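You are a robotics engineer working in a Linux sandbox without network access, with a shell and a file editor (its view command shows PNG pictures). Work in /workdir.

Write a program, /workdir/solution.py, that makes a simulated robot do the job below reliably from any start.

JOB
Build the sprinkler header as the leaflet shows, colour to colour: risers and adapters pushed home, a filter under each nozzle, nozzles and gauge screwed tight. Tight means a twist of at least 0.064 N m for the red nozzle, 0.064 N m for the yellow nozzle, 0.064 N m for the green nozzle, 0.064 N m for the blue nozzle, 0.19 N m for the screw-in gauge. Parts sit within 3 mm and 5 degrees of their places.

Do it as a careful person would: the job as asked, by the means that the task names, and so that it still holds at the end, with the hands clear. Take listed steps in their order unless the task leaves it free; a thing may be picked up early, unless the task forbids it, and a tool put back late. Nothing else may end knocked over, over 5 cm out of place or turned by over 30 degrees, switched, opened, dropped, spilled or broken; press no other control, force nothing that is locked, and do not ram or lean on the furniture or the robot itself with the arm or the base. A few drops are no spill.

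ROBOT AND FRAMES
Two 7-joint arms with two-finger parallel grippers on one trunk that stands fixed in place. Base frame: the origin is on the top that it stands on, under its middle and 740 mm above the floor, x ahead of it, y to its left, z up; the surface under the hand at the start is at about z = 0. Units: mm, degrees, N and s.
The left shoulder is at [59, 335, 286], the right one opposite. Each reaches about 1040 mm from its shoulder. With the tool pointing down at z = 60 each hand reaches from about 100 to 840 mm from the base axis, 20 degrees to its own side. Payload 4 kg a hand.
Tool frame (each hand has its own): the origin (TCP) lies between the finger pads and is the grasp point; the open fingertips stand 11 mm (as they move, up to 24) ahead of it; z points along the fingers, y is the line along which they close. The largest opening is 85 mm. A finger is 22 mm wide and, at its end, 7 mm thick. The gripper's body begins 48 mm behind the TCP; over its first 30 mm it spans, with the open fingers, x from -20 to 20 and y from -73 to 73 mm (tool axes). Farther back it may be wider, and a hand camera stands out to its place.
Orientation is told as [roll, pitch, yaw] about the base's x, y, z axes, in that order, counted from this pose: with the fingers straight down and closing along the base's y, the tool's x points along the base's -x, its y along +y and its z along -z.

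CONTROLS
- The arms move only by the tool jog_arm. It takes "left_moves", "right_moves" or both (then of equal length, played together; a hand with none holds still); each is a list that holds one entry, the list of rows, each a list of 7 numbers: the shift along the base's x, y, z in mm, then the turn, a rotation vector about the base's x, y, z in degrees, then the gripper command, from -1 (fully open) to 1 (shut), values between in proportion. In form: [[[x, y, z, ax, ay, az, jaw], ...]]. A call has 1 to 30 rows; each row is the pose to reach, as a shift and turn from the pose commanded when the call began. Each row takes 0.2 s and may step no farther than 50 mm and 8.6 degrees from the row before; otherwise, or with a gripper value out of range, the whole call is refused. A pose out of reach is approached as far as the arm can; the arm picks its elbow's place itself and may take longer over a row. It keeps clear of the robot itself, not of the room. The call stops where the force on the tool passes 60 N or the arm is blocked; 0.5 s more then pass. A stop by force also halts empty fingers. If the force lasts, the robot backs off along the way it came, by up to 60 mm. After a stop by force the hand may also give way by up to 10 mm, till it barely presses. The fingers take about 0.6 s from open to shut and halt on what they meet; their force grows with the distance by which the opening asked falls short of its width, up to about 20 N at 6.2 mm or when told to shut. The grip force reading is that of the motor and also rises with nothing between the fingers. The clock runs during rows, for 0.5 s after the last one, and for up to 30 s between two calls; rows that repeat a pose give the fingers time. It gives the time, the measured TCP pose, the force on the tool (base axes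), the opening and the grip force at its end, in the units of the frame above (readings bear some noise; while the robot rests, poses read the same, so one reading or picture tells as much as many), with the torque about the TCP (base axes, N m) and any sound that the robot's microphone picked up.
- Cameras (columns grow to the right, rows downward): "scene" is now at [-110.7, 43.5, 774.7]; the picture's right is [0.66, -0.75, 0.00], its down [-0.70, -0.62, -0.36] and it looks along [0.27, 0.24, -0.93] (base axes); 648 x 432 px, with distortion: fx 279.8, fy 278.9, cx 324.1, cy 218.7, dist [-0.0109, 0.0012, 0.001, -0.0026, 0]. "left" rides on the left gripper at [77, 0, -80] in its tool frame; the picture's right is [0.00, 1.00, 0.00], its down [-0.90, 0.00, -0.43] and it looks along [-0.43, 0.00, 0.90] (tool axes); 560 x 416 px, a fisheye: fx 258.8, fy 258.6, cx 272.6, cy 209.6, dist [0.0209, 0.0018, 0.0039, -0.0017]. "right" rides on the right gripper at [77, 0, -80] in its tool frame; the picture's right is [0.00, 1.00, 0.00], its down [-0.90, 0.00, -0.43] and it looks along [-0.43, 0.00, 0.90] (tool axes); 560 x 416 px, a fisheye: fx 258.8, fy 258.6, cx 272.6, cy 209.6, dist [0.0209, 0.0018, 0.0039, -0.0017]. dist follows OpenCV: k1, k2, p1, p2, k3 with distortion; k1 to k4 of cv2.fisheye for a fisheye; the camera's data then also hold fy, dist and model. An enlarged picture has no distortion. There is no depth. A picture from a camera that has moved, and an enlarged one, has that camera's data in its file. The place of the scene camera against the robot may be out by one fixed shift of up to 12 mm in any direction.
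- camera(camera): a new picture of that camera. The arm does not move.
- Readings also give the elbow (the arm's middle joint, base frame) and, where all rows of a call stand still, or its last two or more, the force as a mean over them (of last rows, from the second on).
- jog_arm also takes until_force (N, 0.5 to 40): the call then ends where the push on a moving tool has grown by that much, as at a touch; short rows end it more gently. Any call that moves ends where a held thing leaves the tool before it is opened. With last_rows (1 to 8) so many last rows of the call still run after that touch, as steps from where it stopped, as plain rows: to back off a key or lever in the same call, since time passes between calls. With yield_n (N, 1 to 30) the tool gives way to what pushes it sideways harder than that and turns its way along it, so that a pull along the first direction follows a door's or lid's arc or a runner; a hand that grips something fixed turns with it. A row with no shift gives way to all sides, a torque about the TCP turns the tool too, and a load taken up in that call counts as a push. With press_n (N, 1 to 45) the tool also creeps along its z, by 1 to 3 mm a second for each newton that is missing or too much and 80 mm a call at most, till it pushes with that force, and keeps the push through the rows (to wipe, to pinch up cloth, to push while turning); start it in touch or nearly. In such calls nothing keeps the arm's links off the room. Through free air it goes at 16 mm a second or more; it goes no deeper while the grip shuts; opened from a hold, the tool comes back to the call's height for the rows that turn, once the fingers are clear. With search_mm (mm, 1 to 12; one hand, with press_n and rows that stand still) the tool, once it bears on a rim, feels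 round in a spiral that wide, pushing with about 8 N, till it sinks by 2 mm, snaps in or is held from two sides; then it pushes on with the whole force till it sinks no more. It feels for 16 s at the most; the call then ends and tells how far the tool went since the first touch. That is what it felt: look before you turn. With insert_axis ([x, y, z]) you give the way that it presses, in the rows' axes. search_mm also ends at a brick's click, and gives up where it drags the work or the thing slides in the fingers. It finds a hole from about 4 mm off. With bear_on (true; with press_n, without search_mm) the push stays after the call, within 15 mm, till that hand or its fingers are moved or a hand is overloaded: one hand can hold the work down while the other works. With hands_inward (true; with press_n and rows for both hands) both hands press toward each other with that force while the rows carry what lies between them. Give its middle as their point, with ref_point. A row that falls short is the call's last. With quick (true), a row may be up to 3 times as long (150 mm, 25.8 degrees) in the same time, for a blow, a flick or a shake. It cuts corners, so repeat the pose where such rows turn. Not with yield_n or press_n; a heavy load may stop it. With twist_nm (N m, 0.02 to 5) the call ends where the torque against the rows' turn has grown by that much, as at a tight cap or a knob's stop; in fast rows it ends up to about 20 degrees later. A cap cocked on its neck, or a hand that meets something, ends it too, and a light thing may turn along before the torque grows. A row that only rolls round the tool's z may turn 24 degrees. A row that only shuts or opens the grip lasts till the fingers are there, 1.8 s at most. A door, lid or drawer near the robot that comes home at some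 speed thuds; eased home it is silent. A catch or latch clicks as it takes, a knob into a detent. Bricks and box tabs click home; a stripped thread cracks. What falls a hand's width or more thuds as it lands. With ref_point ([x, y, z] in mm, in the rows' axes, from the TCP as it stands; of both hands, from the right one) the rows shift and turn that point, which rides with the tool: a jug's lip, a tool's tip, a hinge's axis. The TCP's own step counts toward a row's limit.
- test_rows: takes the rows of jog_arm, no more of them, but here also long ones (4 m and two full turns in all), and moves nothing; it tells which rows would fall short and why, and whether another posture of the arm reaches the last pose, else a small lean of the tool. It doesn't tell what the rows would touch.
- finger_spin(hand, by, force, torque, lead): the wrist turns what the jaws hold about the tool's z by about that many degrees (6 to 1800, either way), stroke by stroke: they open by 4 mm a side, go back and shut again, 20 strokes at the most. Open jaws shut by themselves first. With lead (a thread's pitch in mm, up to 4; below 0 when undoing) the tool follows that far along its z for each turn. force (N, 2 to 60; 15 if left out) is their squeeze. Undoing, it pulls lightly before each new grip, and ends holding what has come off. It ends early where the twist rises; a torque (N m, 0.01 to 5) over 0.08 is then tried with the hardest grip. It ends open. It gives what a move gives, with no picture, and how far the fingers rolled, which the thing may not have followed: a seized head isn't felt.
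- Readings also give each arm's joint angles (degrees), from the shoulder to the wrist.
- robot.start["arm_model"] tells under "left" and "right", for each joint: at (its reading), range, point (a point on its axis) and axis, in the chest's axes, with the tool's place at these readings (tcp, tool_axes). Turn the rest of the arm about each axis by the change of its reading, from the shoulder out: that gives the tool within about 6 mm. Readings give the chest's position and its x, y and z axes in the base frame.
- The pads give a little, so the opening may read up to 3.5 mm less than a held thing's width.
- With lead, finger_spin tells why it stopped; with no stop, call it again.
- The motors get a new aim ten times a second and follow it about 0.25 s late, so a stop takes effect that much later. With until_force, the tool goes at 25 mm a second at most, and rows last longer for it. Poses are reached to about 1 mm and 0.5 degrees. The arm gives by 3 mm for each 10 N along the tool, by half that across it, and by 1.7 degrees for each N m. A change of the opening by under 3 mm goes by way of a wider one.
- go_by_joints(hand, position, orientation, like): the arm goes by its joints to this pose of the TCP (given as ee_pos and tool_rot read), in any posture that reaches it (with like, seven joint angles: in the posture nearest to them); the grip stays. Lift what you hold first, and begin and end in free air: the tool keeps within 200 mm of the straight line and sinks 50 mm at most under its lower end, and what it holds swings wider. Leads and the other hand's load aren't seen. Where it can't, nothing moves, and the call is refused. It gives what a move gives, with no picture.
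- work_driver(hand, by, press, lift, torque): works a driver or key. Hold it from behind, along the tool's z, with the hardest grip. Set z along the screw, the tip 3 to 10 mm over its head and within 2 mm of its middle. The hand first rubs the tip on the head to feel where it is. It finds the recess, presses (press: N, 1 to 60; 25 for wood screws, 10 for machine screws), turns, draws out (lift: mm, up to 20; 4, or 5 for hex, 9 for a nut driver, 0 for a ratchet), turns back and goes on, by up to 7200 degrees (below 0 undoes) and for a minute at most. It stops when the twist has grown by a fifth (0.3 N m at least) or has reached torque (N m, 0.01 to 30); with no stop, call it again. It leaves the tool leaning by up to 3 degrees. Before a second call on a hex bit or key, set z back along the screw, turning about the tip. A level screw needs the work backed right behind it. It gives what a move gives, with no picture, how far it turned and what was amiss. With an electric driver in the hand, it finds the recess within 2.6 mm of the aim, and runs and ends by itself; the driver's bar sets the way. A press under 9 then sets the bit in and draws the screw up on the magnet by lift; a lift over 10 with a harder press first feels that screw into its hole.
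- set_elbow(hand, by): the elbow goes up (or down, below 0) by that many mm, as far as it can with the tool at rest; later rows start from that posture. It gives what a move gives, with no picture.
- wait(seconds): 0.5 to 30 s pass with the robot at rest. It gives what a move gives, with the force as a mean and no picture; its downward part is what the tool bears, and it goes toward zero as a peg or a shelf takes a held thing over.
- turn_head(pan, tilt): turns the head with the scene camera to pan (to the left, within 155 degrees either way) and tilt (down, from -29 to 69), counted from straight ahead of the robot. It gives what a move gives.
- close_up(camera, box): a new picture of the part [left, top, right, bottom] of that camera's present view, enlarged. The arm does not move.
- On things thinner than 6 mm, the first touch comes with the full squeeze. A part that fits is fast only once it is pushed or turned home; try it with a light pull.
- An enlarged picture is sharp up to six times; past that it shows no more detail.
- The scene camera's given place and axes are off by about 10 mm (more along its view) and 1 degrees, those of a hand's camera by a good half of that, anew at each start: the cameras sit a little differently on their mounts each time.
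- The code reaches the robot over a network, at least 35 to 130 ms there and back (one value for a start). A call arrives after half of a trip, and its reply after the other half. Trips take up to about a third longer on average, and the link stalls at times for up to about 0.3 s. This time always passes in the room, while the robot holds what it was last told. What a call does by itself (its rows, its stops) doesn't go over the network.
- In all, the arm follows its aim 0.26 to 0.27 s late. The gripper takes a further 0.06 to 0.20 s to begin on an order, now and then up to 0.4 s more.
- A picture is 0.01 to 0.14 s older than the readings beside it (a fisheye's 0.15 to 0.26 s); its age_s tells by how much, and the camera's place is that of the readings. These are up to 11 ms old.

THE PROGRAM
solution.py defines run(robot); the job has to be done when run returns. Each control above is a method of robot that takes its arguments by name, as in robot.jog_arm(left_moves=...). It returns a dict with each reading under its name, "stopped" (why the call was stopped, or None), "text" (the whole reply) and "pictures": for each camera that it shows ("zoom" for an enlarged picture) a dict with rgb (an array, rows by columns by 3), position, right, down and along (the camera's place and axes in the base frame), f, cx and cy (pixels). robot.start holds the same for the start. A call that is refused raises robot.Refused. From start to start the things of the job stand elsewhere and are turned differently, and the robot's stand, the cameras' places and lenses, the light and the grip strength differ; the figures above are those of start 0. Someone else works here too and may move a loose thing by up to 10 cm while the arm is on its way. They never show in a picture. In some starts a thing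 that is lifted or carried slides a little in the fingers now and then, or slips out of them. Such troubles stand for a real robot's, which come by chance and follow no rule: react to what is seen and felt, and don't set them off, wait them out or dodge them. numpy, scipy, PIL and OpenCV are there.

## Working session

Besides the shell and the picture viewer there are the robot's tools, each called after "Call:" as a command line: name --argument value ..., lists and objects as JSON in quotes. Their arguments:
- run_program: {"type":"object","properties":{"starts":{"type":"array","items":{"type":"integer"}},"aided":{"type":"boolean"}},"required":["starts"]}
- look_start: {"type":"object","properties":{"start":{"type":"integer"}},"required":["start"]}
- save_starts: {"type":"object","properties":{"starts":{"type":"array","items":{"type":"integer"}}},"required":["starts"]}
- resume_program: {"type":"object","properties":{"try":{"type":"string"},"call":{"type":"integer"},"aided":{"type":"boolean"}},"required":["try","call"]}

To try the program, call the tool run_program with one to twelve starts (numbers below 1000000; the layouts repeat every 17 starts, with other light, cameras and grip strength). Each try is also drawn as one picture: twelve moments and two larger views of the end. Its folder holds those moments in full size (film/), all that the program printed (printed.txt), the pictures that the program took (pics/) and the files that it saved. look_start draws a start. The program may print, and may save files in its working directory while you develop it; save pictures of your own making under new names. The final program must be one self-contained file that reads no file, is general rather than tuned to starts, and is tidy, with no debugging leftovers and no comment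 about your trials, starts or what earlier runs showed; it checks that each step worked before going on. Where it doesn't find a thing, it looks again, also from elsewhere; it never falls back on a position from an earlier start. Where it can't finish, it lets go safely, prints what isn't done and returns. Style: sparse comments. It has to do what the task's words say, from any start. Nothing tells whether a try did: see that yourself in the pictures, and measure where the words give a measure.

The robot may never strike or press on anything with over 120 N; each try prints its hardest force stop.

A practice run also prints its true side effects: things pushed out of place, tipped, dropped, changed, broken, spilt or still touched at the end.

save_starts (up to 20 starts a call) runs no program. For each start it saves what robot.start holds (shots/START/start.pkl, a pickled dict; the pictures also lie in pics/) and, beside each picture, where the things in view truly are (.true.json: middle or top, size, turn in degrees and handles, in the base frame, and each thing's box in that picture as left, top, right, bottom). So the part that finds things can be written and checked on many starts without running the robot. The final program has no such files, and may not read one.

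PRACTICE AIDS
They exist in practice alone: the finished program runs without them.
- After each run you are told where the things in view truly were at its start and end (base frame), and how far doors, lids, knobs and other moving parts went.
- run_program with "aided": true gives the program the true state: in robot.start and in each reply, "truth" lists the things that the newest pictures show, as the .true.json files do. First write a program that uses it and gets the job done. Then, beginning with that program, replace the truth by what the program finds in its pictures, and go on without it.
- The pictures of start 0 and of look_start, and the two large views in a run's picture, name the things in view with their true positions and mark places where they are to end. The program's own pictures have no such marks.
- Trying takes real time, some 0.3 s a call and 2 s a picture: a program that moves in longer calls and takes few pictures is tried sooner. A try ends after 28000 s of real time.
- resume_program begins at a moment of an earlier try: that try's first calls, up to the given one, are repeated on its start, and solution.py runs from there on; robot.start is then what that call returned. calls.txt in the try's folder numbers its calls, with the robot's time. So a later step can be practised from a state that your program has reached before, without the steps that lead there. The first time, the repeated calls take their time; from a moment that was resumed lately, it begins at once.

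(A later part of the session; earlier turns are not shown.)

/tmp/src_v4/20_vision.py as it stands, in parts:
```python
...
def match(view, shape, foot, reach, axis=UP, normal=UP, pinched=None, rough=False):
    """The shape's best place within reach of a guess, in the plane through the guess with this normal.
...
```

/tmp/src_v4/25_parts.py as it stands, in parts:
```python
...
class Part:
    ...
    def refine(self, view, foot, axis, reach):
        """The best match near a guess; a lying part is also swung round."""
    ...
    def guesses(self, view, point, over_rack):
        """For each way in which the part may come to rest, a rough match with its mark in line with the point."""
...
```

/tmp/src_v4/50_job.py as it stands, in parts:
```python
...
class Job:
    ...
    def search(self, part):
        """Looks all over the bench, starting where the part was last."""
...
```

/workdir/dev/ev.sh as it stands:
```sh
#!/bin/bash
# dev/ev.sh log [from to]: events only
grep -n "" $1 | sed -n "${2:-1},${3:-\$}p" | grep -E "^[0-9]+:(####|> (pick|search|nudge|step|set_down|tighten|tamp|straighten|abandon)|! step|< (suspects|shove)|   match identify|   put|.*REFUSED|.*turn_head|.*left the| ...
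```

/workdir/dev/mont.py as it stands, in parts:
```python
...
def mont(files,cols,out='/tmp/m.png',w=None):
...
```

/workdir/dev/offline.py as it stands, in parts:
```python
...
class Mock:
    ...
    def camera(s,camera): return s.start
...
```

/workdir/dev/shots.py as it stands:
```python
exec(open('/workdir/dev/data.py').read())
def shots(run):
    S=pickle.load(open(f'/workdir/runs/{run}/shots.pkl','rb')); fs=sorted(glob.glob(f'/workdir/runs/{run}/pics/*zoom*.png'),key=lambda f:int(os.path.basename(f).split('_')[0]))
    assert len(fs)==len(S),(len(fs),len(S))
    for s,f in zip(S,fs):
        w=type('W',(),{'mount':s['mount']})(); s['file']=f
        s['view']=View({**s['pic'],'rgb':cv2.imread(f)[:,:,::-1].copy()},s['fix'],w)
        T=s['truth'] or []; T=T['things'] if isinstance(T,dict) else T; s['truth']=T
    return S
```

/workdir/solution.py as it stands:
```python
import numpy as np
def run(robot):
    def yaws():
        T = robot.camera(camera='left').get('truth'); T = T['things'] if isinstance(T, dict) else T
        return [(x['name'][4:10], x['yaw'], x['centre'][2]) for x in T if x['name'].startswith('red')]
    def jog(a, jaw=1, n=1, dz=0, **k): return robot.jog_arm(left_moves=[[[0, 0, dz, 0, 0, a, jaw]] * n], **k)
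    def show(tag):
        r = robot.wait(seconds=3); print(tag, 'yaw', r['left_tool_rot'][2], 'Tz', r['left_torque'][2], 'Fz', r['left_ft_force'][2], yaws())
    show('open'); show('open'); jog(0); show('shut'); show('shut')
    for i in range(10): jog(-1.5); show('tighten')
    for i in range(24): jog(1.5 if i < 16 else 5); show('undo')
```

```bash
cd /workdir; for r in 013 014 015; do echo "=== $r"; sed -n '/^def run/,$p' runs/${r}_start6/solution.py | head -30; cut -c1-260 runs/${r}_start6/printed.txt | tail -32; done
```

```text
=== 013
def run(robot):
    b=Bot(robot); L='left'
    def p(t): r=b.r; print(t,r['time'],b.pos(L),r['left_tool_rot'],r['left_ft_force'],r['left_torque'][2],np.round(r['left_joint angles']).astype(int),(r['stopped'] or '')[:70],[l for l in r['text'].split('\n') if 'heard' in l] or '')
    def roll(a,dz=0,step=24,**k):
        n=int(np.ceil(abs(a)/step)); b.rel(L,[0,0,dz],n,w=[0,0,a],quiet=True,**k); p('roll %d'%a)
    roll(-30)
    for i in range(7):
        b.jaw[L]=1-2*34/85; b.rel(L,[0,0,0],quiet=True)
        roll(240)
        v=b.zoom(L,b.pos(L)-[0,0,10],45)
        b.jaw[L]=1; b.rel(L,[0,0,0],quiet=True)
        roll(-240,twist_nm=0.06,press_n=3)
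        if b.r['stopped']: break
    for i in range(10): 
        b.rel(L,[0,0,0],1,w=[0,0,-4],quiet=True,hold=3); p('step')
roll -30 413.4 [250.9 -61.8 224.2] [-0.1, 0.0, -30.0] [-0.3, 2.4, 8.2] 0.01 [ 46  24 -25  95  11  64 136]  
roll 240 419.4 [250.7 -60.9 221.2] [0.2, 0.2, -149.9] [-0.6, 0.1, 0.1] -0.01 [112  44  86  98 -45  81 -50]  
roll -240 427.6 [250.8 -60.9 220.1] [0.2, 0.3, -30.4] [-0.3, 2.2, 3.0] 0.0 [ 73  22  13  96  -6  63 152]  
roll 240 433.1 [251.1 -60.5 219.6] [0.3, 0.1, -150.1] [-0.6, 0.3, 0.0] -0.03 [111  41  80  98 -41  77 -53]  
roll -240 441.1 [250.8 -60.2 218.7] [-0.1, 0.2, -30.2] [-0.3, 0.0, 0.5] -0.01 [ 70  22   9  96  -4  62 150]  
roll 240 446.4 [249.7 -60.9 217.5] [0.2, 0.0, -149.8] [-0.9, 0.9, -0.4] 0.01 [112  44  84  98 -45  80 -50]  
roll -240 454.5 [250.4 -60.6 217.3] [0.1, 0.0, -30.0] [0.1, -0.3, 2.6] 0.01 [ 73  22  12  97  -5  62 151]  
roll 240 459.9 [251.  -60.8 216.7] [0.0, -0.1, -149.9] [0.6, 0.7, -0.3] 0.0 [112  45  85  98 -45  81 -49]  
roll -240 468.1 [250.3 -60.4 216. ] [0.1, 0.0, -30.2] [0.3, 0.1, 1.8] -0.01 [ 73  22  13  97  -6  62 152]  
roll 240 473.4 [250.7 -60.7 214.9] [0.1, 0.2, -149.8] [0.6, 0.2, -0.2] -0.01 [111  43  82  98 -43  78 -52]  
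rel [0, 0, 0] {'twist_nm': 0.06, 'press_n': 3} 481.8 [250.9, -60.4, 214.6] [-0.1, 0.2, -26.5] F [0.0, 1.4, 0.3] T [0.04, 0.02, -0.04] gap 24.5 30.7 stopped in row 10 (left hand): the torque grew by the amount 
roll -240 481.8 [250.9 -60.4 214.6] [-0.1, 0.2, -26.5] [0.0, 1.4, 0.3] -0.04 [ 71  22  11  97  -5  62 147] stopped in row 10 (left hand): the torque grew by the amount asked; th 
step 483.1 [250.8 -60.3 214.6] [-0.1, 0.2, -29.9] [0.0, 0.4, 0.6] 0.03 [ 71  22  10  97  -4  62 150]  
step 484.5 [250.9 -60.3 214.6] [-0.1, 0.3, -33.8] [0.2, -0.7, -0.2] 0.03 [ 70  22   9  97  -4  62 154]  
step 485.9 [250.7 -60.3 214.6] [-0.1, 0.3, -38.0] [-0.3, 0.1, 0.1] 0.05 [ 69  22   8  97  -4  62 158]  
step 487.3 [250.7 -60.2 214.6] [-0.1, 0.3, -41.9] [-0.3, 0.9, -0.3] 0.02 [ 68  22   6  97  -3  62 161]  
step 488.7 [250.7 -60.2 214.6] [-0.1, 0.3, -46.1] [-0.7, 0.3, 0.6] 0.06 [ 68  22   5  96  -2  62 165]  
step 490.1 [251.1 -60.2 214.6] [-0.2, 0.3, -50.1] [0.1, 0.9, 0.4] 0.03 [ 67  22   4  96  -2  62 168]  
step 491.5 [251.  -60.1 214.6] [-0.2, 0.3, -54.0] [-0.3, -1.0, 0.0] 0.07 [ 66  22   3  96  -2  62 172]  
step 492.9 [250.9 -60.1 214.6] [-0.2, 0.3, -58.2] [-0.6, 0.1, -0.5] 0.07 [ 65  22   2  96  -1  62 176]  
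step 494.3 [250.9 -60.1 214.6] [-0.1, 0.3, -61.9] [-1.1, -0.7, 0.2] 0.04 [ 58  23  -8  96   3  62 175]  
step 495.7 [251.4 -60.5 214.6] [-0.1, 0.4, -66.1] [-0.1, 0.1, -0.2] 0.02 [ 52  24 -17  96   7  62 175]  
=== 014
def run(robot):
    b=Bot(robot); L='left'
    def p(t): r=b.r; print(t,r['time'],b.pos(L),r['left_tool_rot'],r['left_ft_force'],r['left_torque'][2],np.round(r['left_joint angles']).astype(int),(r['stopped'] or '')[:70],[l for l in r['text'].split('\n') if 'heard' in l or 'rolled' in l or 'strokes' in l] or '')
    def roll(a,dz=0,step=24,**k):
        n=int(np.ceil(abs(a)/step)); b.rel(L,[0,0,dz],n,w=[0,0,a],quiet=True,**k); p('roll %d %s %s'%(a,step,k))
    def tq(n=8,s=0.5):
        t=[]
        for i in range(n): b.r=robot.wait(seconds=s); t.append(b.r['left_torque'][2])
        print('tq',t,np.mean(t))
    def back():
        b.jaw[L]=1-2*34/85; b.rel(L,[0,0,0],quiet=True); b.go(L,[250.7,-60.5,219],rot(0,0,60),quiet=True)
        b.jaw[L]=1; b.rel(L,[0,0,0],quiet=True)
    tq()
    back(); tq(); tq(4,3)
    roll(-30,step=1); tq()
    roll(-30,step=2,twist_nm=.08); tq(4)
    back()
    roll(-60,step=5,twist_nm=.08); tq(4)
    roll(-40,step=20,twist_nm=.08); tq(4)
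    back()
    b.r=robot.finger_spin(hand=L,by=240,force=30,torque=0.09,lead=1.5); p('spin')
    b.r=robot.finger_spin(hand=L,by=120,force=30,torque=0.07,lead=1.5); p('spin')
tq [0.06, 0.02, 0.02, 0.05, 0.02, 0.01, -0.01, 0.05] 0.027500000000000004
tq [0.05, -0.02, -0.02, -0.01, 0.0, 0.04, -0.03, 0.0] 0.0012500000000000007
tq [-0.03, 0.02, 0.0, 0.0] -0.0024999999999999996
roll -30 1 {} 534.4 [251.  -60.2 219.3] [-0.1, 0.2, 30.2] [-0.9, -0.6, -0.8] 0.0 [ 57  22 -10  96   4  62  82]  
tq [0.01, -0.03, 0.01, 0.0, 0.02, 0.05, 0.02, -0.02] 0.0075000000000000015
roll -30 2 {'twist_nm': 0.08} 546.5 [250.5 -60.2 219.1] [-0.2, 0.1, 0.2] [0.4, -0.6, 1.6] 0.01 [ 52  23 -17  96   7  62 109]  
tq [0.01, 0.02, 0.0, 0.01] 0.01
roll -60 5 {'twist_nm': 0.08} 560.5 [250.3 -59.8 219.1] [-0.2, 0.2, -0.1] [-0.4, 0.1, 0.3] -0.02 [ 52  23 -16  96   7  62 110]  
tq [-0.04, -0.03, -0.02, -0.01] -0.025
roll -40 20 {'twist_nm': 0.08} 565.9 [251.2 -60.3 218.9] [0.0, 0.2, -40.0] [-1.3, 1.9, -2.5] -0.02 [ 33  29 -46  95  22  66 135]  
tq [-0.02, 0.01, -0.02, 0.0] -0.0075
spin 606.2 [251.6 -59.9 219.1] [0.3, 0.2, 56.1] [0.2, 0.0, -0.8] 0.0 [ 39  26 -35  95  16  64  45] the twist at the wrist rose to the torque asked for ['fingers rolled: 185.0', 'strokes: 4']
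spin 617.8 [251.7 -59.8 219.1] [0.3, 0.3, 54.1] [-0.2, -0.6, 0.3] 0.01 [ 39  26 -36  95  16  64  47] the twist at the wrist rose to the torque asked for ['fingers rolled: 2.0', 'strokes: 2']
=== 015
def run(robot):
    b=Bot(robot); L='left'
    def p(t):
        r=b.r; T=robot.camera(camera='left')['truth']
        print(t,b.pos(L),r['left_tool_rot'][2],r['left_ft_force'],r['left_torque'][2],r['left_finger_gap'],(r['stopped'] or '')[-50:-20],[l for l in r['text'].split('\n') if 'heard' in l or 'rolled' in l or 'strokes' in l] or '',[(x['yaw'],x['centre'][2],x['tilt']) for x in T if 'blue' in x['name']])
    def roll(a,dz=0,step=24,**k):
        n=int(np.ceil(abs(a)/step)); b.rel(L,[0,0,dz],n,w=[0,0,a],quiet=True,**k); p('roll %d %s %s'%(a,step,k))
    def tq(n=12,s=0.5):
        t=[]
        for i in range(n): b.r=robot.wait(seconds=s); t.append(b.r['left_torque'][2])
        print('tq',np.round(np.mean(t),3))
    def back(a):
        b.jaw[L]=1-2*36/85; b.rel(L,[0,0,0],quiet=True); roll(a)
        b.jaw[L]=1; b.rel(L,[0,0,0],quiet=True); p('shut')
    p('start'); back(120); tq()
    for i in range(5): roll(-5,step=2); tq(6)
    roll(-20,step=2,twist_nm=.08); tq(6)
    roll(-20,step=2,twist_nm=.08); tq(6)
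    roll(-40,step=8,twist_nm=.08); tq(6)
    back(105)
    b.r=robot.finger_spin(hand=L,by=120,force=30,torque=0.09,lead=1.5); p('spin')
    b.r=robot.finger_spin(hand=L,by=120,force=30,torque=0.15,lead=1.5); p('spin')
start [251.  -61.  213.3] 167.8 [0.0, 0.0, -0.8] 0.06 24.2   [(-97.0, 107.0, 0), (-99.0, 176.0, 0), (-13.0, 204.0, 0)]
roll 120 24 {} [250.8 -60.7 213.4] -72.5 [0.8, -0.4, 0.7] 0.01 36.3   [(-97.0, 107.0, 0), (-99.0, 176.0, 0), (-14.0, 204.0, 0)]
shut [250.7 -60.6 213.3] -72.6 [0.3, -0.1, 0.3] 0.02 24.5   [(-97.0, 107.0, 0), (-99.0, 176.0, 0), (-14.0, 204.0, 0)]
tq 0.002
roll -5 2 {} [249.9 -60.5 213.3] -77.2 [1.1, -0.5, -0.1] 0.07 24.5   [(-97.0, 107.0, 0), (-101.0, 176.0, 0), (-18.0, 204.0, 0)]
tq 0.018
roll -5 2 {} [250.  -60.6 213.3] -82.4 [0.6, 0.0, 0.0] 0.1 24.5   [(-97.0, 107.0, 0), (-106.0, 176.0, 0), (-23.0, 204.0, 0)]
tq 0.042
roll -5 2 {} [250.8 -60.6 213.4] -87.3 [-0.2, -0.2, 1.0] 0.05 24.5   [(-97.0, 107.0, 0), (-111.0, 176.0, 0), (-28.0, 204.0, 0)]
tq 0.007
roll -5 2 {} [250.8 -60.6 213.4] -92.3 [-0.2, 0.0, -0.4] 0.11 24.5   [(-97.0, 107.0, 0), (-115.0, 176.0, 0), (-33.0, 204.0, 0)]
tq 0.028
roll -5 2 {} [250.8 -60.5 213.4] -97.2 [-0.7, -0.2, -0.7] 0.09 24.5   [(-97.0, 107.0, 0), (-120.0, 176.0, 0), (-38.0, 204.0, 0)]
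tq 0.043
roll -20 2 {'twist_nm': 0.08} [250.5 -60.9 213.4] -117.3 [0.9, 0.1, -0.7] 0.09 24.5   [(-97.0, 107.0, 0), (-139.0, 176.0, 0), (-58.0, 204.0, 0)]
tq 0.03
roll -20 2 {'twist_nm': 0.08} [250.3 -60.9 213.4] -137.6 [-0.3, -0.2, -0.8] 0.05 24.5   [(-98.0, 107.0, 0), (-157.0, 176.0, 0), (-79.0, 204.0, 0)]
tq 0.005
rel [0, 0, 0] {'twist_nm': 0.08} 567.9 [250.3, -61.0, 213.4] [-0.3, 0.0, -144.0] F [-0.4, 0.5, 0.4] T [0.01, 0.01, -0.07] gap 24.5 30.7 stopped in row 3 (left hand): the torque grew by the amount  
roll -40 8 {'twist_nm': 0.08} [250.3 -61.  213.4] -144.0 [-0.4, 0.5, 0.4] -0.07 24.5  asked; the commanded pose is   [(-98.0, 107.0, 0), (-163.0, 176.0, 0), (-85.0, 204.0, 0)]
tq -0.008
roll 105 24 {} [250.1 -60.8 213. ] -39.0 [-0.2, 0.1, -0.2] 0.0 36.5   [(-98.0, 107.0, 0), (-163.0, 176.0, 0), (-85.0, 204.0, 0)]
shut [250.6 -60.6 213.3] -39.0 [0.9, 0.3, 1.6] 0.02 23.9   [(-98.0, 107.0, 0), (-163.0, 176.0, 0), (-85.0, 204.0, 0)]
spin [250.5 -60.5 213.2] -56.4 [-0.3, -0.5, 0.0] 0.03 37.1 he twist at the wrist rose to  ['fingers rolled: 12.0', 'strokes: 3'] [(-98.0, 107.0, 0), (178.0, 176.0, 0), (-104.0, 204.0, 0)]
spin [249.9 -60.5 213.5] -176.2 [-0.1, -0.4, -0.1] -0.02 36.1  ['fingers rolled: 120.0', 'strokes: 2'] [(-98.0, 107.0, 0), (59.0, 176.0, 1), (136.0, 204.0, 1)]
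```

```bash
cd /workdir; for s in 18 19 20 21 22 23 24 25; do echo "== $s"; python3 - <<E
import re
L=open('runs/025_start$s/log.txt').read().split('\n')
cur=None; out={}
for i,l in enumerate(L):
    m=re.match(r'> pick Plan\(\d+ \w+ (\w+ (?:adapter|riser))',l)
    if m: cur=m.group(1); picked=False; continue
    if l.startswith('> pick'): cur=None
    if cur and (l.startswith('> fit') or l.startswith('> set_down') or l.startswith('> lower')):
        j=i
        while '->' not in L[j] or 'seen' in L[j]: j-=1
        yaw=float(re.search(r'-> \[[^\]]*\] \[([^\]]*)\]',L[j]).group(1).split()[2])
        out[cur]=out.get(cur,0)+(yaw if l.startswith('> lower') else -yaw)
print({k:round(v) for k,v in out.items()})
E
done
```

```text
== 18
{'yellow adapter': 45, 'red riser': 5, 'yellow riser': -55, 'green riser': 0, 'blue riser': 0, 'red adapter': -20, 'green adapter': -45, 'blue adapter': 0}
== 19
{'red riser': -25, 'yellow riser': -15, 'green riser': 15, 'blue riser': -75, 'red adapter': 5, 'yellow adapter': 0, 'green adapter': 35, 'blue adapter': -35}
== 20
{'yellow adapter': 105, 'blue adapter': 10, 'red riser': 10, 'yellow riser': -55, 'green riser': -165, 'blue riser': -75, 'red adapter': -55, 'green adapter': 5}
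== 21
{'red adapter': -40, 'red riser': -5, 'yellow riser': 0, 'green riser': -5, 'blue riser': 210, 'yellow adapter': 0, 'green adapter': 15, 'blue adapter': -50}
== 22
{'yellow adapter': -35, 'red riser': -5, 'yellow riser': -5, 'green riser': -65, 'blue riser': -65, 'red adapter': 350, 'green adapter': 20, 'blue adapter': 0}
== 23
{'red riser': 305, 'yellow riser': 0, 'green riser': -75, 'blue riser': 210, 'red adapter': -40, 'yellow adapter': -5, 'green adapter': -51, 'blue adapter': 10}
== 24
{'red riser': 10, 'yellow riser': 265, 'green riser': -325, 'blue riser': 255, 'red adapter': 0, 'yellow adapter': 330, 'green adapter': -5, 'blue adapter': -5}
== 25
{'red riser': -35, 'yellow riser': 5, 'green riser': 0, 'blue riser': -5, 'red adapter': -30, 'yellow adapter': -5, 'green adapter': -325, 'blue adapter': 315}
```

```bash
cd /workdir; cat > solution.py <<'E'
import numpy as np
def run(robot):
    def yaws():
        T = robot.camera(camera='left').get('truth'); T = T['things'] if isinstance(T, dict) else T
        return [(x['yaw'], x['centre'][2]) for x in T if x['name'].startswith('red')]
    def jog(a, jaw=1, n=1, dz=0, **k): return robot.jog_arm(left_moves=[[[0, 0, dz * (i + 1) / n, 0, 0, a * (i + 1) / n, jaw] for i in range(n)]], **k)
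    def trial(T, jaw=1):
        y0 = jog(0, jaw)['left_tool_rot'][2]
        r = jog(-20, jaw, 10, twist_nm=T); d = (y0 - r['left_tool_rot'][2] + 180) % 360 - 180
        jog(0, 0.1); jog(d, 0.1, 3)
        return f"{'S' if r['stopped'] else '-'}{d:.0f}"
    print(yaws())
    for T in (0.03, 0.05): print('air', T, [trial(T, 0.1) for _ in range(3)])
    for T in (0.05, 0.064, 0.075, 0.09, 0.11): print('as is', T, [trial(T) for _ in range(3)])
    print(yaws())
    jog(0); r = jog(0, 1, 8, -12, until_force=22); print(r.get('heard'), yaws()); jog(0, 0.1)
    for T in (0.05, 0.064, 0.07, 0.075, 0.08, 0.085, 0.09, 0.1, 0.11): print('home', T, [trial(T) for _ in range(4)])
    print(yaws())
E
```

```text
(no output)
```

Call:
resume_program --try "025_start18" --call 616 --aided true

```text
start 18: the program ran to its end; ended at 1644 s after 235 calls; force stops 0; side effects: none; picture: runs/027_start18/film.png
truly, at the start (base frame, mm): filter screen middle [230.0, -262.0, 27.0], turned -62.0 degrees; filter screen middle [251.0, -303.0, 27.0], turned -62.0 degrees; filter screen middle [270.0, -240.0, 27.0], turned -62.0 degrees; filter screen middle [292.0, -281.0, 27.0], turned -62.0 degrees; red-collared riser middle [295.0, 337.0, 43.0], turned -100.0 degrees; red spray adapter middle [58.0, 154.0, 24.0], turned -69.0 degrees; red nozzle middle [126.0, -57.0, 13.0], turned -52.0 degrees; yellow-collared riser middle [364.0, 386.0, 52.0], turned -100.0 degrees; yellow spray adapter middle [210.0, 2.0, 24.0], turned -71.0 degrees; yellow nozzle middle [195.0, 169.0, 13.0], turned -96.0 degrees; green-collared riser middle [305.0, 396.0, 61.0], turned -100.0 degrees; green spray adapter middle [150.0, 216.0, 24.0], turned -112.0 degrees; green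 nozzle middle [188.0, -88.0, 13.0], turned -93.0 degrees; blue-collared riser middle [354.0, 327.0, 70.0], turned -100.0 degrees; blue spray adapter middle [91.0, 100.0, 24.0], turned -99.0 degrees; blue nozzle middle [100.0, 25.0, 13.0], turned -66.0 degrees
truly, at the end (base frame, mm): filter screen middle [251.0, -61.0, 201.0], turned -18.0 degrees; filter screen middle [250.0, 9.0, 176.0], turned -12.0 degrees; filter screen middle [250.0, 79.0, 158.0], turned 19.0 degrees; red-collared riser middle [251.0, 150.0, 81.0], turned -108.0 degrees; red spray adapter middle [251.0, 150.0, 122.0], turned -37.0 degrees; red nozzle middle [251.0, 150.0, 150.0], turned 85.0 degrees; yellow-collared riser middle [250.0, 80.0, 89.0], turned -156.0 degrees; yellow spray adapter middle [250.0, 79.0, 140.0], turned -26.0 degrees; yellow nozzle middle [195.0, 169.0, 13.0], turned -96.0 degrees; green-collared riser middle [250.0, 10.0, 98.0], turned -100.0 degrees; green spray adapter middle [251.0, 10.0, 158.0], turned -149.0 degrees; green nozzle middle [188.0, -88.0, 13.0], turned -93.0 degrees; blue-collared riser middle [251.0, -60.0, 107.0], turned -100.0 degrees; blue spray adapter middle [251.0, -61.0, 183.0], turned -102.0 degrees; blue nozzle middle [100.0, 25.0, 13.0], turned -66.0 degrees; screw-in gauge middle [250.0, 220.0, 75.0], turned 102.0 degrees
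[(-96.0, 81.0), (47.0, 124.0), (169.0, 151.0)]
air 0.03 ['-20', '-20', '-20']
air 0.05 ['-20', '-20', '-20']
as is 0.05 ['S1', 'S1', 'S1']
as is 0.064 ['S1', 'S1', 'S0']
as is 0.075 ['S1', 'S1', 'S1']
as is 0.09 ['-20', '-20', '-20']
as is 0.11 ['-20', '-20', '-20']
[(-99.0, 81.0), (-80.0, 124.0), (42.0, 151.0)]
None [(-99.0, 80.0), (-79.0, 122.0), (43.0, 149.0)]
home 0.05 ['S1', 'S1', 'S1', 'S1']
home 0.064 ['S1', 'S1', 'S1', 'S1']
home 0.07 ['S1', 'S1', 'S1', 'S1']
home 0.075 ['S1', 'S1', 'S1', 'S1']
home 0.08 ['S2', 'S1', 'S2', 'S2']
home 0.085 ['-20', '-20', '-20', 'S11']
home 0.09 ['-20', 'S12', '-20', 'S16']
home 0.1 ['-20', '-20', '-20', '-20']
home 0.11 ['-20', '-20', '-20', '-20']
[(-108.0, 81.0), (-37.0, 122.0), (85.0, 150.0)]
```

```bash
cd /workdir; for s in 19 21 23; do echo == $s; n=$(grep -n "^! " runs/025_start$s/log.txt | head -1 | cut -d: -f1); W=190 dev/ev.sh runs/025_start$s/log.txt $((n-25)) $((n+90)); done; grep -n "refine\|identify" runs/025_start21/log.txt | head -8 | cut -c1-160
```

```text
== 19
1020:> step nozzle green 3 cpu150
1023:> pick Plan(49 left green nozzle lean0 sp14 at[92.6 -71.4 31.3] to[249.5 9.9 172.5]) cpu150
1031: put green nozzle [43.2 -90. 0. ] [0.0, 0.0, 1.0] from [92.6 -71.4 -0. ]
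1034:! step: the green nozzle has been moved
1036:> step nozzle green 3 cpu151
1039:> pick Plan(75 left green nozzle lean-10 sp14 at[45.4 -91.9 32.9] to[249.5 9.9 172.5]) cpu152
1044: put green nozzle [3.5 -103.7 0. ] [0.0, 0.0, 1.0] from [43.2 -90. 0. ]
1047:! step: the green nozzle has been moved
1049:> step nozzle green 3 cpu152
1052:> pick Plan(110 left green nozzle lean-30 sp14 at[11.6 -105.2 33.7] to[249.5 9.9 172.5]) cpu155
1096:> tighten green nozzle 3 cpu160
== 21
139: put red adapter [209.9 149.9 0. ] [0.0, 0.0, 1.0] from [265.4 347.5 0. ]
150:> pick Plan(13 right red nozzle lean0 sp14 at[255.5 215.8 31.3] to[169.9 89.9 0. ]) cpu66
164:> search red nozzle cpu68
168: put red nozzle [260.4 165.1 0. ] [0.0, 0.0, 1.0] 
169:< suspects [[262.2 164.1 15.4]]
171: match identify M([262. 164.9 25.3] ax[0.0, 0.0, -1.0] e0.75 p0.86 r0.00 s1.29)
172: put red nozzle [262. 164.9 25.3] [0.0, 0.0, -1.0] 
173:> pick Plan(238 left red nozzle lean150 sp7 at[251. 158.6 31.8] to[120.8 716.2 12.1] ax[-0.87, -0.5, 0.0]) cpu76
183: put red nozzle [256.8 162.5 25.3] [0.0, 0.0, -1.0] from [262. 164.9 25.3]
188:> pick Plan(26 right red adapter lean0 sp14 at[210.2 150.7 43. ] to[169.9 129.9 0. ]) cpu88
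210:> set_down right [[169.9 129.9 0. ] [0. 0. 1.]] cpu90
225: put red adapter [169.9 129.9 0. ] [0.0, 0.0, 1.0] from [208.5 151. 0. ]
228:> pick Plan(221 left red nozzle lean150 sp14 at[245.8 156.2 31.8] to[120.8 716.2 12.1] ax[-0.87, -0.5, 0.0]) cpu102
246:> set_down left [[120.8 716.2 12.1] [-0.9 -0.5 0. ]] cpu104
== 23
588:> step adapter green 3 cpu112
590:! step: the green adapter cannot be reached
592:> step adapter green 3 cpu121
594:> search green adapter cpu121
597:< suspects []
600:< suspects []
603: put green adapter [80.8 156.7 0. ] [0.0, 0.0, 1.0] 
604:< suspects [[81. 157.7 10.6]]
606: match identify M([80.7 157. 0. ] e0.60 p0.97 r0.80 s1.36)
607: put green adapter [80.7 157. 0. ] [0.0, 0.0, 1.0] 
609:> pick Plan(18 right green adapter lean0 sp14 at[80.7 157. 43. ] to[250. 9.6 133.5]) cpu126
651:> step adapter blue 4 cpu133
654:> pick Plan(16 right blue adapter lean0 sp14 at[185.8 173. 43. ] to[250.2 -60.4 151.5]) cpu133
109:   match refine M([265.4 347.5  -0. ] ax[0.0, 0.0, 1.0] e0.51 p0.61 r0.64 s0.70)
110:   match identify M([265.4 347.5   0. ] ax[0.0, 0.0, 1.0] e0.51 p0.61 r0.64 s0.70)
158:   match refine M([250.9 217.3   0. ] ax[0.0, 0.0, 1.0] e0.02 p0.11 r0.06 s0.01)
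171:   match identify M([262.  164.9  25.3] ax[0.0, 0.0, -1.0] e0.75 p0.86 r0.00 s1.29)
182:   match refine M([256.8 162.5  25.3] ax[0.0, 0.0, -1.0] e0.57 p0.77 r0.00 s0.88)
197:   match refine M([208.5 151.    0. ] ax[0.0, 0.0, 1.0] e0.57 p0.82 r0.45 s0.94)
237:   match refine M([256.2 162.4  25.3] ax[0.0, 0.0, -1.0] e0.70 p0.99 r0.00 s1.37)
277:   match identify M([ 94.6 703.7  12.1] ax[0.87, 0.5, 0.0] e0.72 p1.02 r0.00 s1.48)
```

```bash
cd /workdir; sed -n 104,163p runs/025_start21/log.txt | cut -c1-200; echo; grep -n "put.*green adapter\|put.*adapter" runs/025_start23/log.txt | cut -c1-150; sed -n 580,596p runs/025_start23/log.txt | cut -c1-200
```

```text
  80 t135 r jog_ [  -0.1   -0.1 -125.5   -0.2    0.1    0.     0. ]  -> [260.2 327.1  90.6] [  -0.   -0. -105.] F [-0.4 -0.3 -1.6] gap 41.3 q   
  81 camera right 
> locate right red adapter cpu47 rss349
  82 camera right 
  83 close_up right 
   match refine M([265.4 347.5  -0. ] ax[0.0, 0.0, 1.0] e0.51 p0.61 r0.64 s0.70)
   match identify M([265.4 347.5   0. ] ax[0.0, 0.0, 1.0] e0.51 p0.61 r0.64 s0.70)
  84 t140 r jog_ [ 0.  0. 20.  0.  0.  0.  0.]  -> [261.  327.  109.8] [  -0.   -0. -105.] F [ 0.3  0.  -0.8] gap 41.3 q   
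  85 t145 r go_b   -> [259.8 348.6 111.2] [ -0.   0. 175.] F [ 0.3 -0.2 -0.3] gap 41.3 q [ 74  69   1  24  -1  87 -78]  
  86 t146 r jog_ [  0.1  -0.6 -19.7  -0.1   0.   -0.1   0. ]  -> [259.8 347.2  91.5] [ -0.   0. 175.] F [-0.4 -0.5 -0.8] gap 41.3 q   
  87 t147 r jog_ [-0.5  0.   0.   0.  -0.   0.   0. ]  -> [259.  346.4  91.3] [ -0.   0. 175.] F [ 0.1 -0.2 -0.3] gap 41.3 q   
  88 t148 r jog_ [0.4 1.6 0.2 0.  0.  0.  0. ]  -> [260.3 348.3  91.1] [ -0.   0. 175.] F [-0.4  0.5  0.2] gap 41.3 q   
  89 t149 r jog_ [-0.9 -0.3  0.4  0.   0.   0.   0. ]  -> [258.3 348.7  92.5] [ -0.   0. 175.] F [ 0.3 -0.7  0.2] gap 41.3 q   
  90 t150 r jog_ [ 1.1 -0.7 -1.   0.   0.   0.   0. ]  -> [259.9 347.9  91.2] [ -0.   0. 175.] F [-0.1  0.   0.6] gap 41.3 q   
  91 t153 r jog_ [  0.    0.  -45.5   0.    0.    0.    0. ] {'until_force': 8} -> [260.1 348.   45.4] [ -0.   0. 175.] F [-0.1  0.6 -0.7] gap 41.3 q   
  92 t154 r jog_ [-0.7  0.  -2.4  0.   0.   0.   0. ]  -> [259.3 348.3  43.5] [ -0.   0. 175.] F [ 0.3  0.1 -0.9] gap 41.3 q   
  93 t155 r jog_ [0. 0. 0. 0. 0. 0. 1.]  -> [259.3 348.2  43.3] [ -0.   0. 175.] F [ 0.  -1.1 -0.2] gap 27.2 q   
  94 close_up right 
   seen Hold([ 6.1  0.  43.3] lean0.0) -> [M([266.3 348.4   0. ] ax[-0.0, -0.0, 1.0] e0.39 p0.18 r0.58 s0.17) Hold([ 7.  -0.7 43.3] lean0.0)]
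  95 t157 r jog_ [ 0.  0. 25.  0.  0.  0.  1.]  -> [259.3 348.1  68.4] [ -0.   0. 175.] F [-0.2 -0.2  0.5] gap 27.2 q   
> set_down right [[209.9 149.9   0. ] [0. 0. 1.]] cpu51 rss403
> hover right [[209.9 149.9   0. ] [0. 0. 1.]] cpu51 rss403
  96 t158 r jog_ [ 0.  0. 60.  0.  0.  0.  1.]  -> [258.9 348.1 128.8] [ -0.   0. 175.] F [-0.2  0.1 -0.2] gap 27.2 q   
  97 t162 r go_b   -> [204.3 154.2 128.4] [  0.  -0. 135.] F [ 0.4  0.9 -0.7] gap 27.2 q [  73   37    0   90    0   54 -118]  
  98 t163 r jog_ [  0.1   0.1 -19.1  -0.1  -0.1  -0.1   1. ]  -> [204.1 154.2 108.5] [  0.  -0. 135.] F [-0.5  0.6 -0.7] gap 27.2 q   
> check_hold right cpu52 rss403
  99 close_up right 
< follow [M([209.7 149.5  65.2] ax[-0.0, 0.0, 1.0] e0.60 p0.97 r0.64 s1.21) Hold([ 7.4 -0.7 43.3] lean-0.4)]
< check_hold True
< hover [[204.4 154.4  43.3] R]
> lower right [204.4 154.4  43.3] R cpu55 rss403
  100 t169 r jog_ [ -0.    0.1 -61.    0.3   0.3   0.    1. ]  -> [205.  154.2  48. ] [  0.  -0. 135.] F [ 0.7 -0.8 -0.4] gap 27.2 q   
  101 t170 r jog_ [-0.8  0.4  0.3  0.   0.   0.   1. ]  -> [203.9 154.6  48.9] [  0.  -0. 135.] F [ 0.   0.4 -1.5] gap 27.2 q   
  102 t171 r jog_ [ 0.3 -0.  -0.6  0.   0.   0.   1. ]  -> [204.2 154.6  48.7] [  0.  -0. 135.] F [-0.5 -0.7  0.7] gap 27.2 q   
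  103 t172 r jog_ [  0.   0. -11.   0.   0.   0.   1.] {'until_force': 4} -> [204.  154.9  43.4] [  0.  -0. 135.] F [-0.5  0.   0.2] gap 27.2 q  stopped in row 5 (right hand): the force on the tool ch
   put red adapter [209.9 149.9   0. ] [0.0, 0.0, 1.0] from [265.4 347.5   0. ]
  104 t173 r jog_ [0. 0. 0. 0. 0. 0. 0.]  -> [204.  154.8  43.2] [  0.  -0. 135.] F [ 0.  -0.1  0.5] gap 41.1 q   
  105 t175 r jog_ [ 0.  0. 45.  0.  0.  0.  0.]  -> [204.4 155.   88.1] [  0.  -0. 135.] F [ 0.1 -0.1 -0.5] gap 41.1 q   
< prepare Plan(56 right red adapter lean20 sp14 f[-10.2   0.   44.5] at[204.8 147.5  45.3] to[299.7 399.9  97.5] ax[0.0, 0.0, 1.0])
> prepare yellow adapter 2 cpu55 rss403
< prepare Plan(107 left yellow adapter lean-20 sp14 f[10.2  0.  44.5] at[339.1 274.5  45.3] to[299.9 329.9 115.5] ax[0.0, 0.0, 1.0])
> prepare green adapter 3 cpu58 rss403
< prepare Plan(91 left green adapter lean-30 sp14 f[15.5  0.  43.4] at[122.6 422.1  45.4] to[300.1 259.9 133.5] ax[0.0, 0.0, 1.0])
> prepare blue adapter 4 cpu59 rss403
< prepare Plan(69 right blue adapter lean10 sp14 f[-4.9  0.  44.4] at[223.3 405.1  44.6] to[300.3 189.9 151.5] ax[0.0, 0.0, 1.0])
> prepare red nozzle 1 cpu59 rss403
> pick Plan(13 right red nozzle lean0 sp14 f[ 0.   0.  31.3] at[255.5 215.8  31.3] to[169.9  89.9   0. ] ax[0.0, 0.0, 1.0]) cpu66 rss403
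  106 t188 r jog_ [0.  0.  0.  0.  0.  0.  0.1]  -> [204.5 155.   88.9] [  0.  -0. 135.] F [ 0.1 -0.3  0.5] gap 38.5 q   
  107 t189 r jog_ [ 0.   0.  20.   0.   0.   0.   0.1]  -> [203.4 154.7 109.1] [  0.  -0. 135.] F [-0.3 -0.3  0.7] gap 38.5 q   
  108 t192 r go_b   -> [255.8 216.3 108.4] [  0.  -0. 180.] F [ 0.3 -0.3 -0.5] gap 38.5 q [ 70  47   0  72   0  61 -70]  
  109 t193 r jog_ [ -0.3  -0.5 -18.9   0.1  -0.1  -0.    0.1]  -> [254.9 215.4  89.3] [ -0.   0. 180.] F [-0.2 -0.2  0.3] gap 38.5 q   
> locate right red nozzle cpu66 rss403
  110 camera right 
  111 close_up right 
   match refine M([250.9 217.3   0. ] ax[0.0, 0.0, 1.0] e0.02 p0.11 r0.06 s0.01)
! locate: the red nozzle is not as it was
! pick: the red nozzle is not as it was
! prepare: the red nozzle is not as it was
> recover cpu68 rss414
> prepare red nozzle 1 cpu68 rss414

89:   put yellow adapter [123.9  98.7   0. ] [0.0, 0.0, 1.0] 
90:   put red adapter [109.1 238.3   0. ] [0.0, 0.0, 1.0] 
92:   put blue adapter [184.9 173.5   0. ] [0.0, 0.0, 1.0] 
93:   put green adapter [ 78.9 157.9   0. ] [0.0, 0.0, 1.0] 
400:   put green adapter [289.7 417.2   0. ] [0.0, 0.0, 1.0] from [ 78.9 157.9   0. ]
603:   put green adapter [ 80.8 156.7   0. ] [0.0, 0.0, 1.0] 
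607:   put green adapter [ 80.7 157.    0. ] [0.0, 0.0, 1.0] 
  381 t762 r jog_ [  0.    0.  -18.2   0.    0.    0.    1. ] {'until_force': 22} -> [249.7  81.  158.2] [  -0.    1. -120.] F [-1.1 -2.3 18.8] gap 27.0 q   ['heard: snap']
  382 t764 r jog_ [ 0.8  1.4 12.1  0.   0.   0.   1. ]  -> [249.7  80.5 158.2] [  -0.    0. -120.] F [-0.2 -0.9 -5.2] gap 27.0 q   
  383 t765 r jog_ [0. 0. 0. 0. 0. 0. 0.]  -> [249.8  80.7 158.3] [  -0.    0. -120.] F [-0.1 -0.1  0. ] gap 41.4 q   
  384 t767 r jog_ [ 0.  0. 45.  0.  0.  0.  0.]  -> [250.3  80.3 205.3] [  -0.    0. -120.] F [ 0.   0.3 -0.7] gap 41.4 q   
> seen_on yellow adapter 2 cpu112 rss406
  385 close_up right 
   match M([249.9  80.  115.5] ax[0.0, 0.0, 1.0] e0.64 p0.92 r0.77 s1.30)
< seen_on M([249.9  80.  115.5] ax[0.0, 0.0, 1.0] e0.64 p0.92 r0.77 s1.30)
> step adapter green 3 cpu112 rss406
> prepare green adapter 3 cpu112 rss406
! step: the green adapter cannot be reached
> recover cpu121 rss406
> step adapter green 3 cpu121 rss406
> prepare green adapter 3 cpu121 rss406
> search green adapter cpu121 rss406
  386 t778 r go_b   -> [270.8 343.8 187.5] [   0.   30. -105.] F [ 0.7  0.4 -0.3] gap 41.4 q [71 41 -2 77 -1 32  3]  
  387 camera right 
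```

```bash
cd /workdir; sed -n 392,404p runs/025_start23/log.txt | cut -c1-200; cat > /tmp/v3.py <<'E'
exec(open('/workdir/dev/shots.py').read())
import os
def pic(run,n):
    """picture of call n (camera or close_up)"""
    calls=[l.split() for l in open(f'/workdir/runs/{run}/calls.txt')]
    k=sum(1 for c in calls if int(c[0])<=n and c[3] in('camera','close_up'))
    fs=sorted([f for f in glob.glob(f'/workdir/runs/{run}/pics/*.png') if not os.path.basename(f).startswith('000')],key=lambda f:int(os.path.basename(f).split('_')[0]))
    return fs[k-1]
ims=[]
for a in sys.argv[1:]:
    run,n=a.split(':'); f=pic(run,int(n)); print(f); ims.append(cv2.resize(cv2.imread(f),(560,480)))
mont(ims,3)
E
python3 /tmp/v3.py 025_start21:82 025_start21:99 025_start21:110 025_start21:111 025_start21:114 025_start21:115; sed -n 164,172p runs/025_start21/log.txt | cut -c1-150
```

```text
< prepare Plan(18 left green riser lean0 sp14 f[ 0.  0. 97.] at[279.5 456.6 107. ] to[250.    9.6  47.5] ax[0.0, 0.0, 1.0])
> pick Plan(18 left green riser lean0 sp14 f[ 0.  0. 97.] at[279.5 456.6 107. ] to[250.    9.6  47.5] ax[0.0, 0.0, 1.0]) cpu86 rss404
  262 t582 l jog_ [0. 0. 0. 0. 0. 0. 0.]  -> [250.8  78.1 170.3] [  0.   0. 125.] F [-0.2 -0.5 -1.2] gap 41.6 q   
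  263 t582 l jog_ [0.  0.  3.3 0.  0.  0.  0. ]  -> [250.9  78.3 173.9] [  0.   0. 125.] F [1.1 0.4 0.1] gap 41.6 q   
  264 t587 l go_b   -> [279.  456.3 174.5] [  0.   0. -75.] F [ 0.3  0.7 -0.6] gap 41.6 q [-28   4   2 131   0  45 -75]  
  265 t588 l jog_ [  0.5   0.3 -20.   -0.2   0.   -0.2   0. ]  -> [279.4 456.6 155.4] [  0.  -0. -75.] F [-0.1  0.7 -0.5] gap 41.6 q   
> locate left green riser cpu86 rss404
  266 camera left 
   put green adapter [289.7 417.2   0. ] [0.0, 0.0, 1.0] from [ 78.9 157.9   0. ]
  267 close_up left 
   match refine M([279.6 456.1  10. ] ax[0.0, 0.0, 1.0] e0.63 p0.82 r0.85 s1.21)
  268 t591 l jog_ [ 0.2 -0.5  0.   0.  -0.   0.   0. ]  -> [279.5 456.6 155.4] [  0.  -0. -75.] F [0.2 0.4 0. ] gap 41.6 q   
  269 t592 l jog_ [ 0.1 -0.5 -0.9  0.   0.   0.   0. ]  -> [280.7 455.7 154.4] [  0.  -0. -75.] F [-0.2 -0.4 -0.3] gap 41.6 q   
/workdir/runs/025_start21/pics/096_right.png
/workdir/runs/025_start21/pics/116_zoom.png
/workdir/runs/025_start21/pics/129_right.png
/workdir/runs/025_start21/pics/130_zoom.png
/workdir/runs/025_start21/pics/134_right.png
/workdir/runs/025_start21/pics/135_zoom.png
> search red nozzle cpu68 rss414
  112 t196 r jog_ [  0.    0.  100.    0.    0.    0.    0.1]  -> [255.2 214.7 189.7] [ -0.   0. 180.] F [-0.8 -0.5  0.2] gap 38.5 q   
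  113 t199 r go_b   -> [270.4 206.4 203.5] [  0.   0. 150.] F [ 0.3  0.6 -0.3] gap 38.5 q [ 69  41   1  66  -1  73 -98]  
  114 camera right 
   put red nozzle [260.4 165.1   0. ] [0.0, 0.0, 1.0] 
< suspects [[262.2 164.1  15.4]]
  115 close_up right 
   match identify M([262.  164.9  25.3] ax[0.0, 0.0, -1.0] e0.75 p0.86 r0.00 s1.29)
   put red nozzle [262.  164.9  25.3] [0.0, 0.0, -1.0] 
```

View /tmp/m.png

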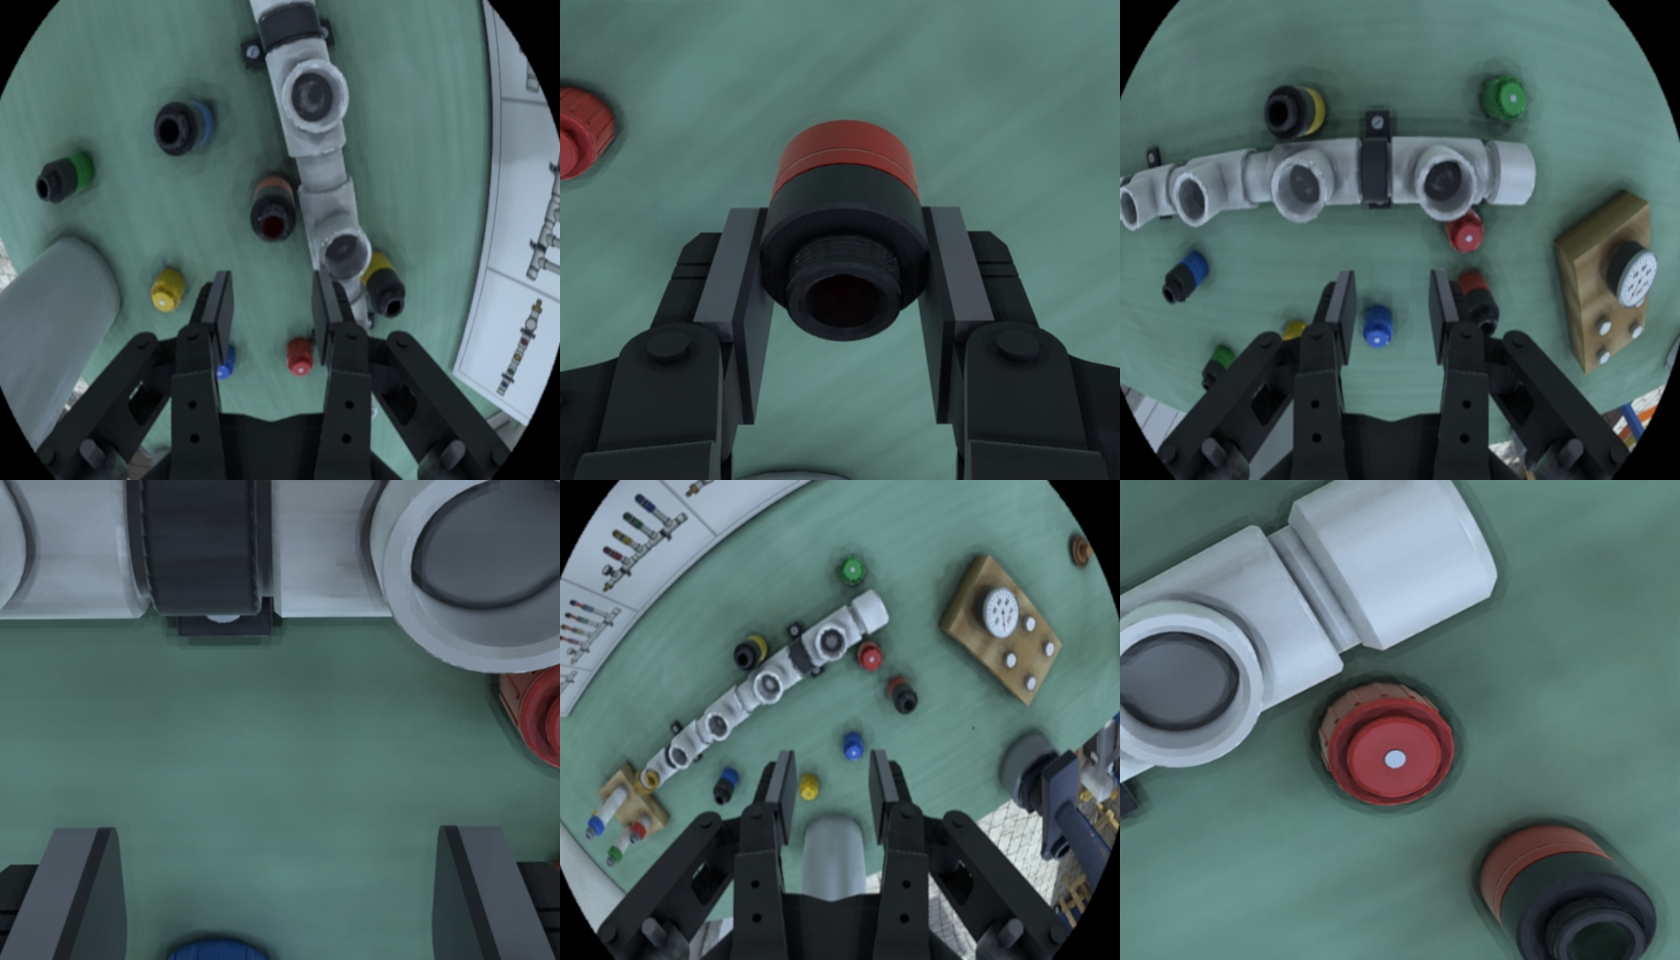

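```bash
cd /workdir; cat > /tmp/t4.py <<'E'
exec(open('/workdir/dev/shots.py').read())
S=shots('025_start21'); by={s['n']:s for s in S}
g=Part('nozzle','red')
def f(m): return f'{m.foot} {m.axis} e{m.edge:.2f} p{m.paint:.2f} r{m.ring:.2f} s{m.score:.2f}'
s=by[115]
for m in g.guesses(s['view'],s['point'],lambda p:100): print(f(m),' | ',f(g.refine(s['view'],m.foot,m.axis,6)))
E
OMP_NUM_THREADS=1 timeout 300 python3 /tmp/t4.py; grep -l "0.0, 0.0, -1.0\|-0.0, -1.0\]" runs/02*/log.txt; grep -n "match identify.*, -1.0\]" runs/02[1-3]*/log.txt | cut -c1-150 | awk -F's' '{print}' | sort -t's' -k9 | grep -E "s(0\.[6-9]|1\.)" | head -20
```

```text
[259.3  164.69   0.  ] [0. 0. 1.] e0.76 p0.89 r0.72 s1.36  |  [260.38 164.86   0.  ] [0. 0. 1.] e0.62 p0.84 r0.84 s1.23
[260.57 164.87  25.3 ] [ 0.  0. -1.] e0.76 p0.88 r0.00 s1.34  |  [261.98 164.93  25.3 ] [ 0.  0. -1.] e0.75 p0.86 r0.00 s1.29
[263.   152.96  12.05] [-0.26  0.97  0.  ] e0.49 p0.91 r0.00 s0.89  |  [262.33 152.98  12.05] [-0.28  0.96  0.  ] e0.40 p0.93 r0.00 s0.74
[259.08 176.94  12.05] [-0. -1.  0.] e0.45 p0.95 r0.00 s0.86  |  [256.07 175.52  12.05] [ 0.21 -0.98  0.  ] e0.38 p0.90 r0.00 s0.69
runs/023_start16/log.txt
runs/023_start2/log.txt
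runs/023_start4/log.txt
runs/023_start8/log.txt
runs/025_start21/log.txt
runs/023_start2/log.txt:192:   match identify M([338.1 121.   44. ] ax[0.0, 0.0, -1.0] e0.62 p0.82 r0.00 s1.01)
runs/023_start4/log.txt:375:   match identify M([187.8 454.1  44. ] ax[0.0, 0.0, -1.0] e0.46 p0.81 r0.00 s0.74)
runs/023_start8/log.txt:155:   match identify M([352.8 119.4  44. ] ax[0.0, 0.0, -1.0] e0.60 p0.84 r0.00 s1.01)
```

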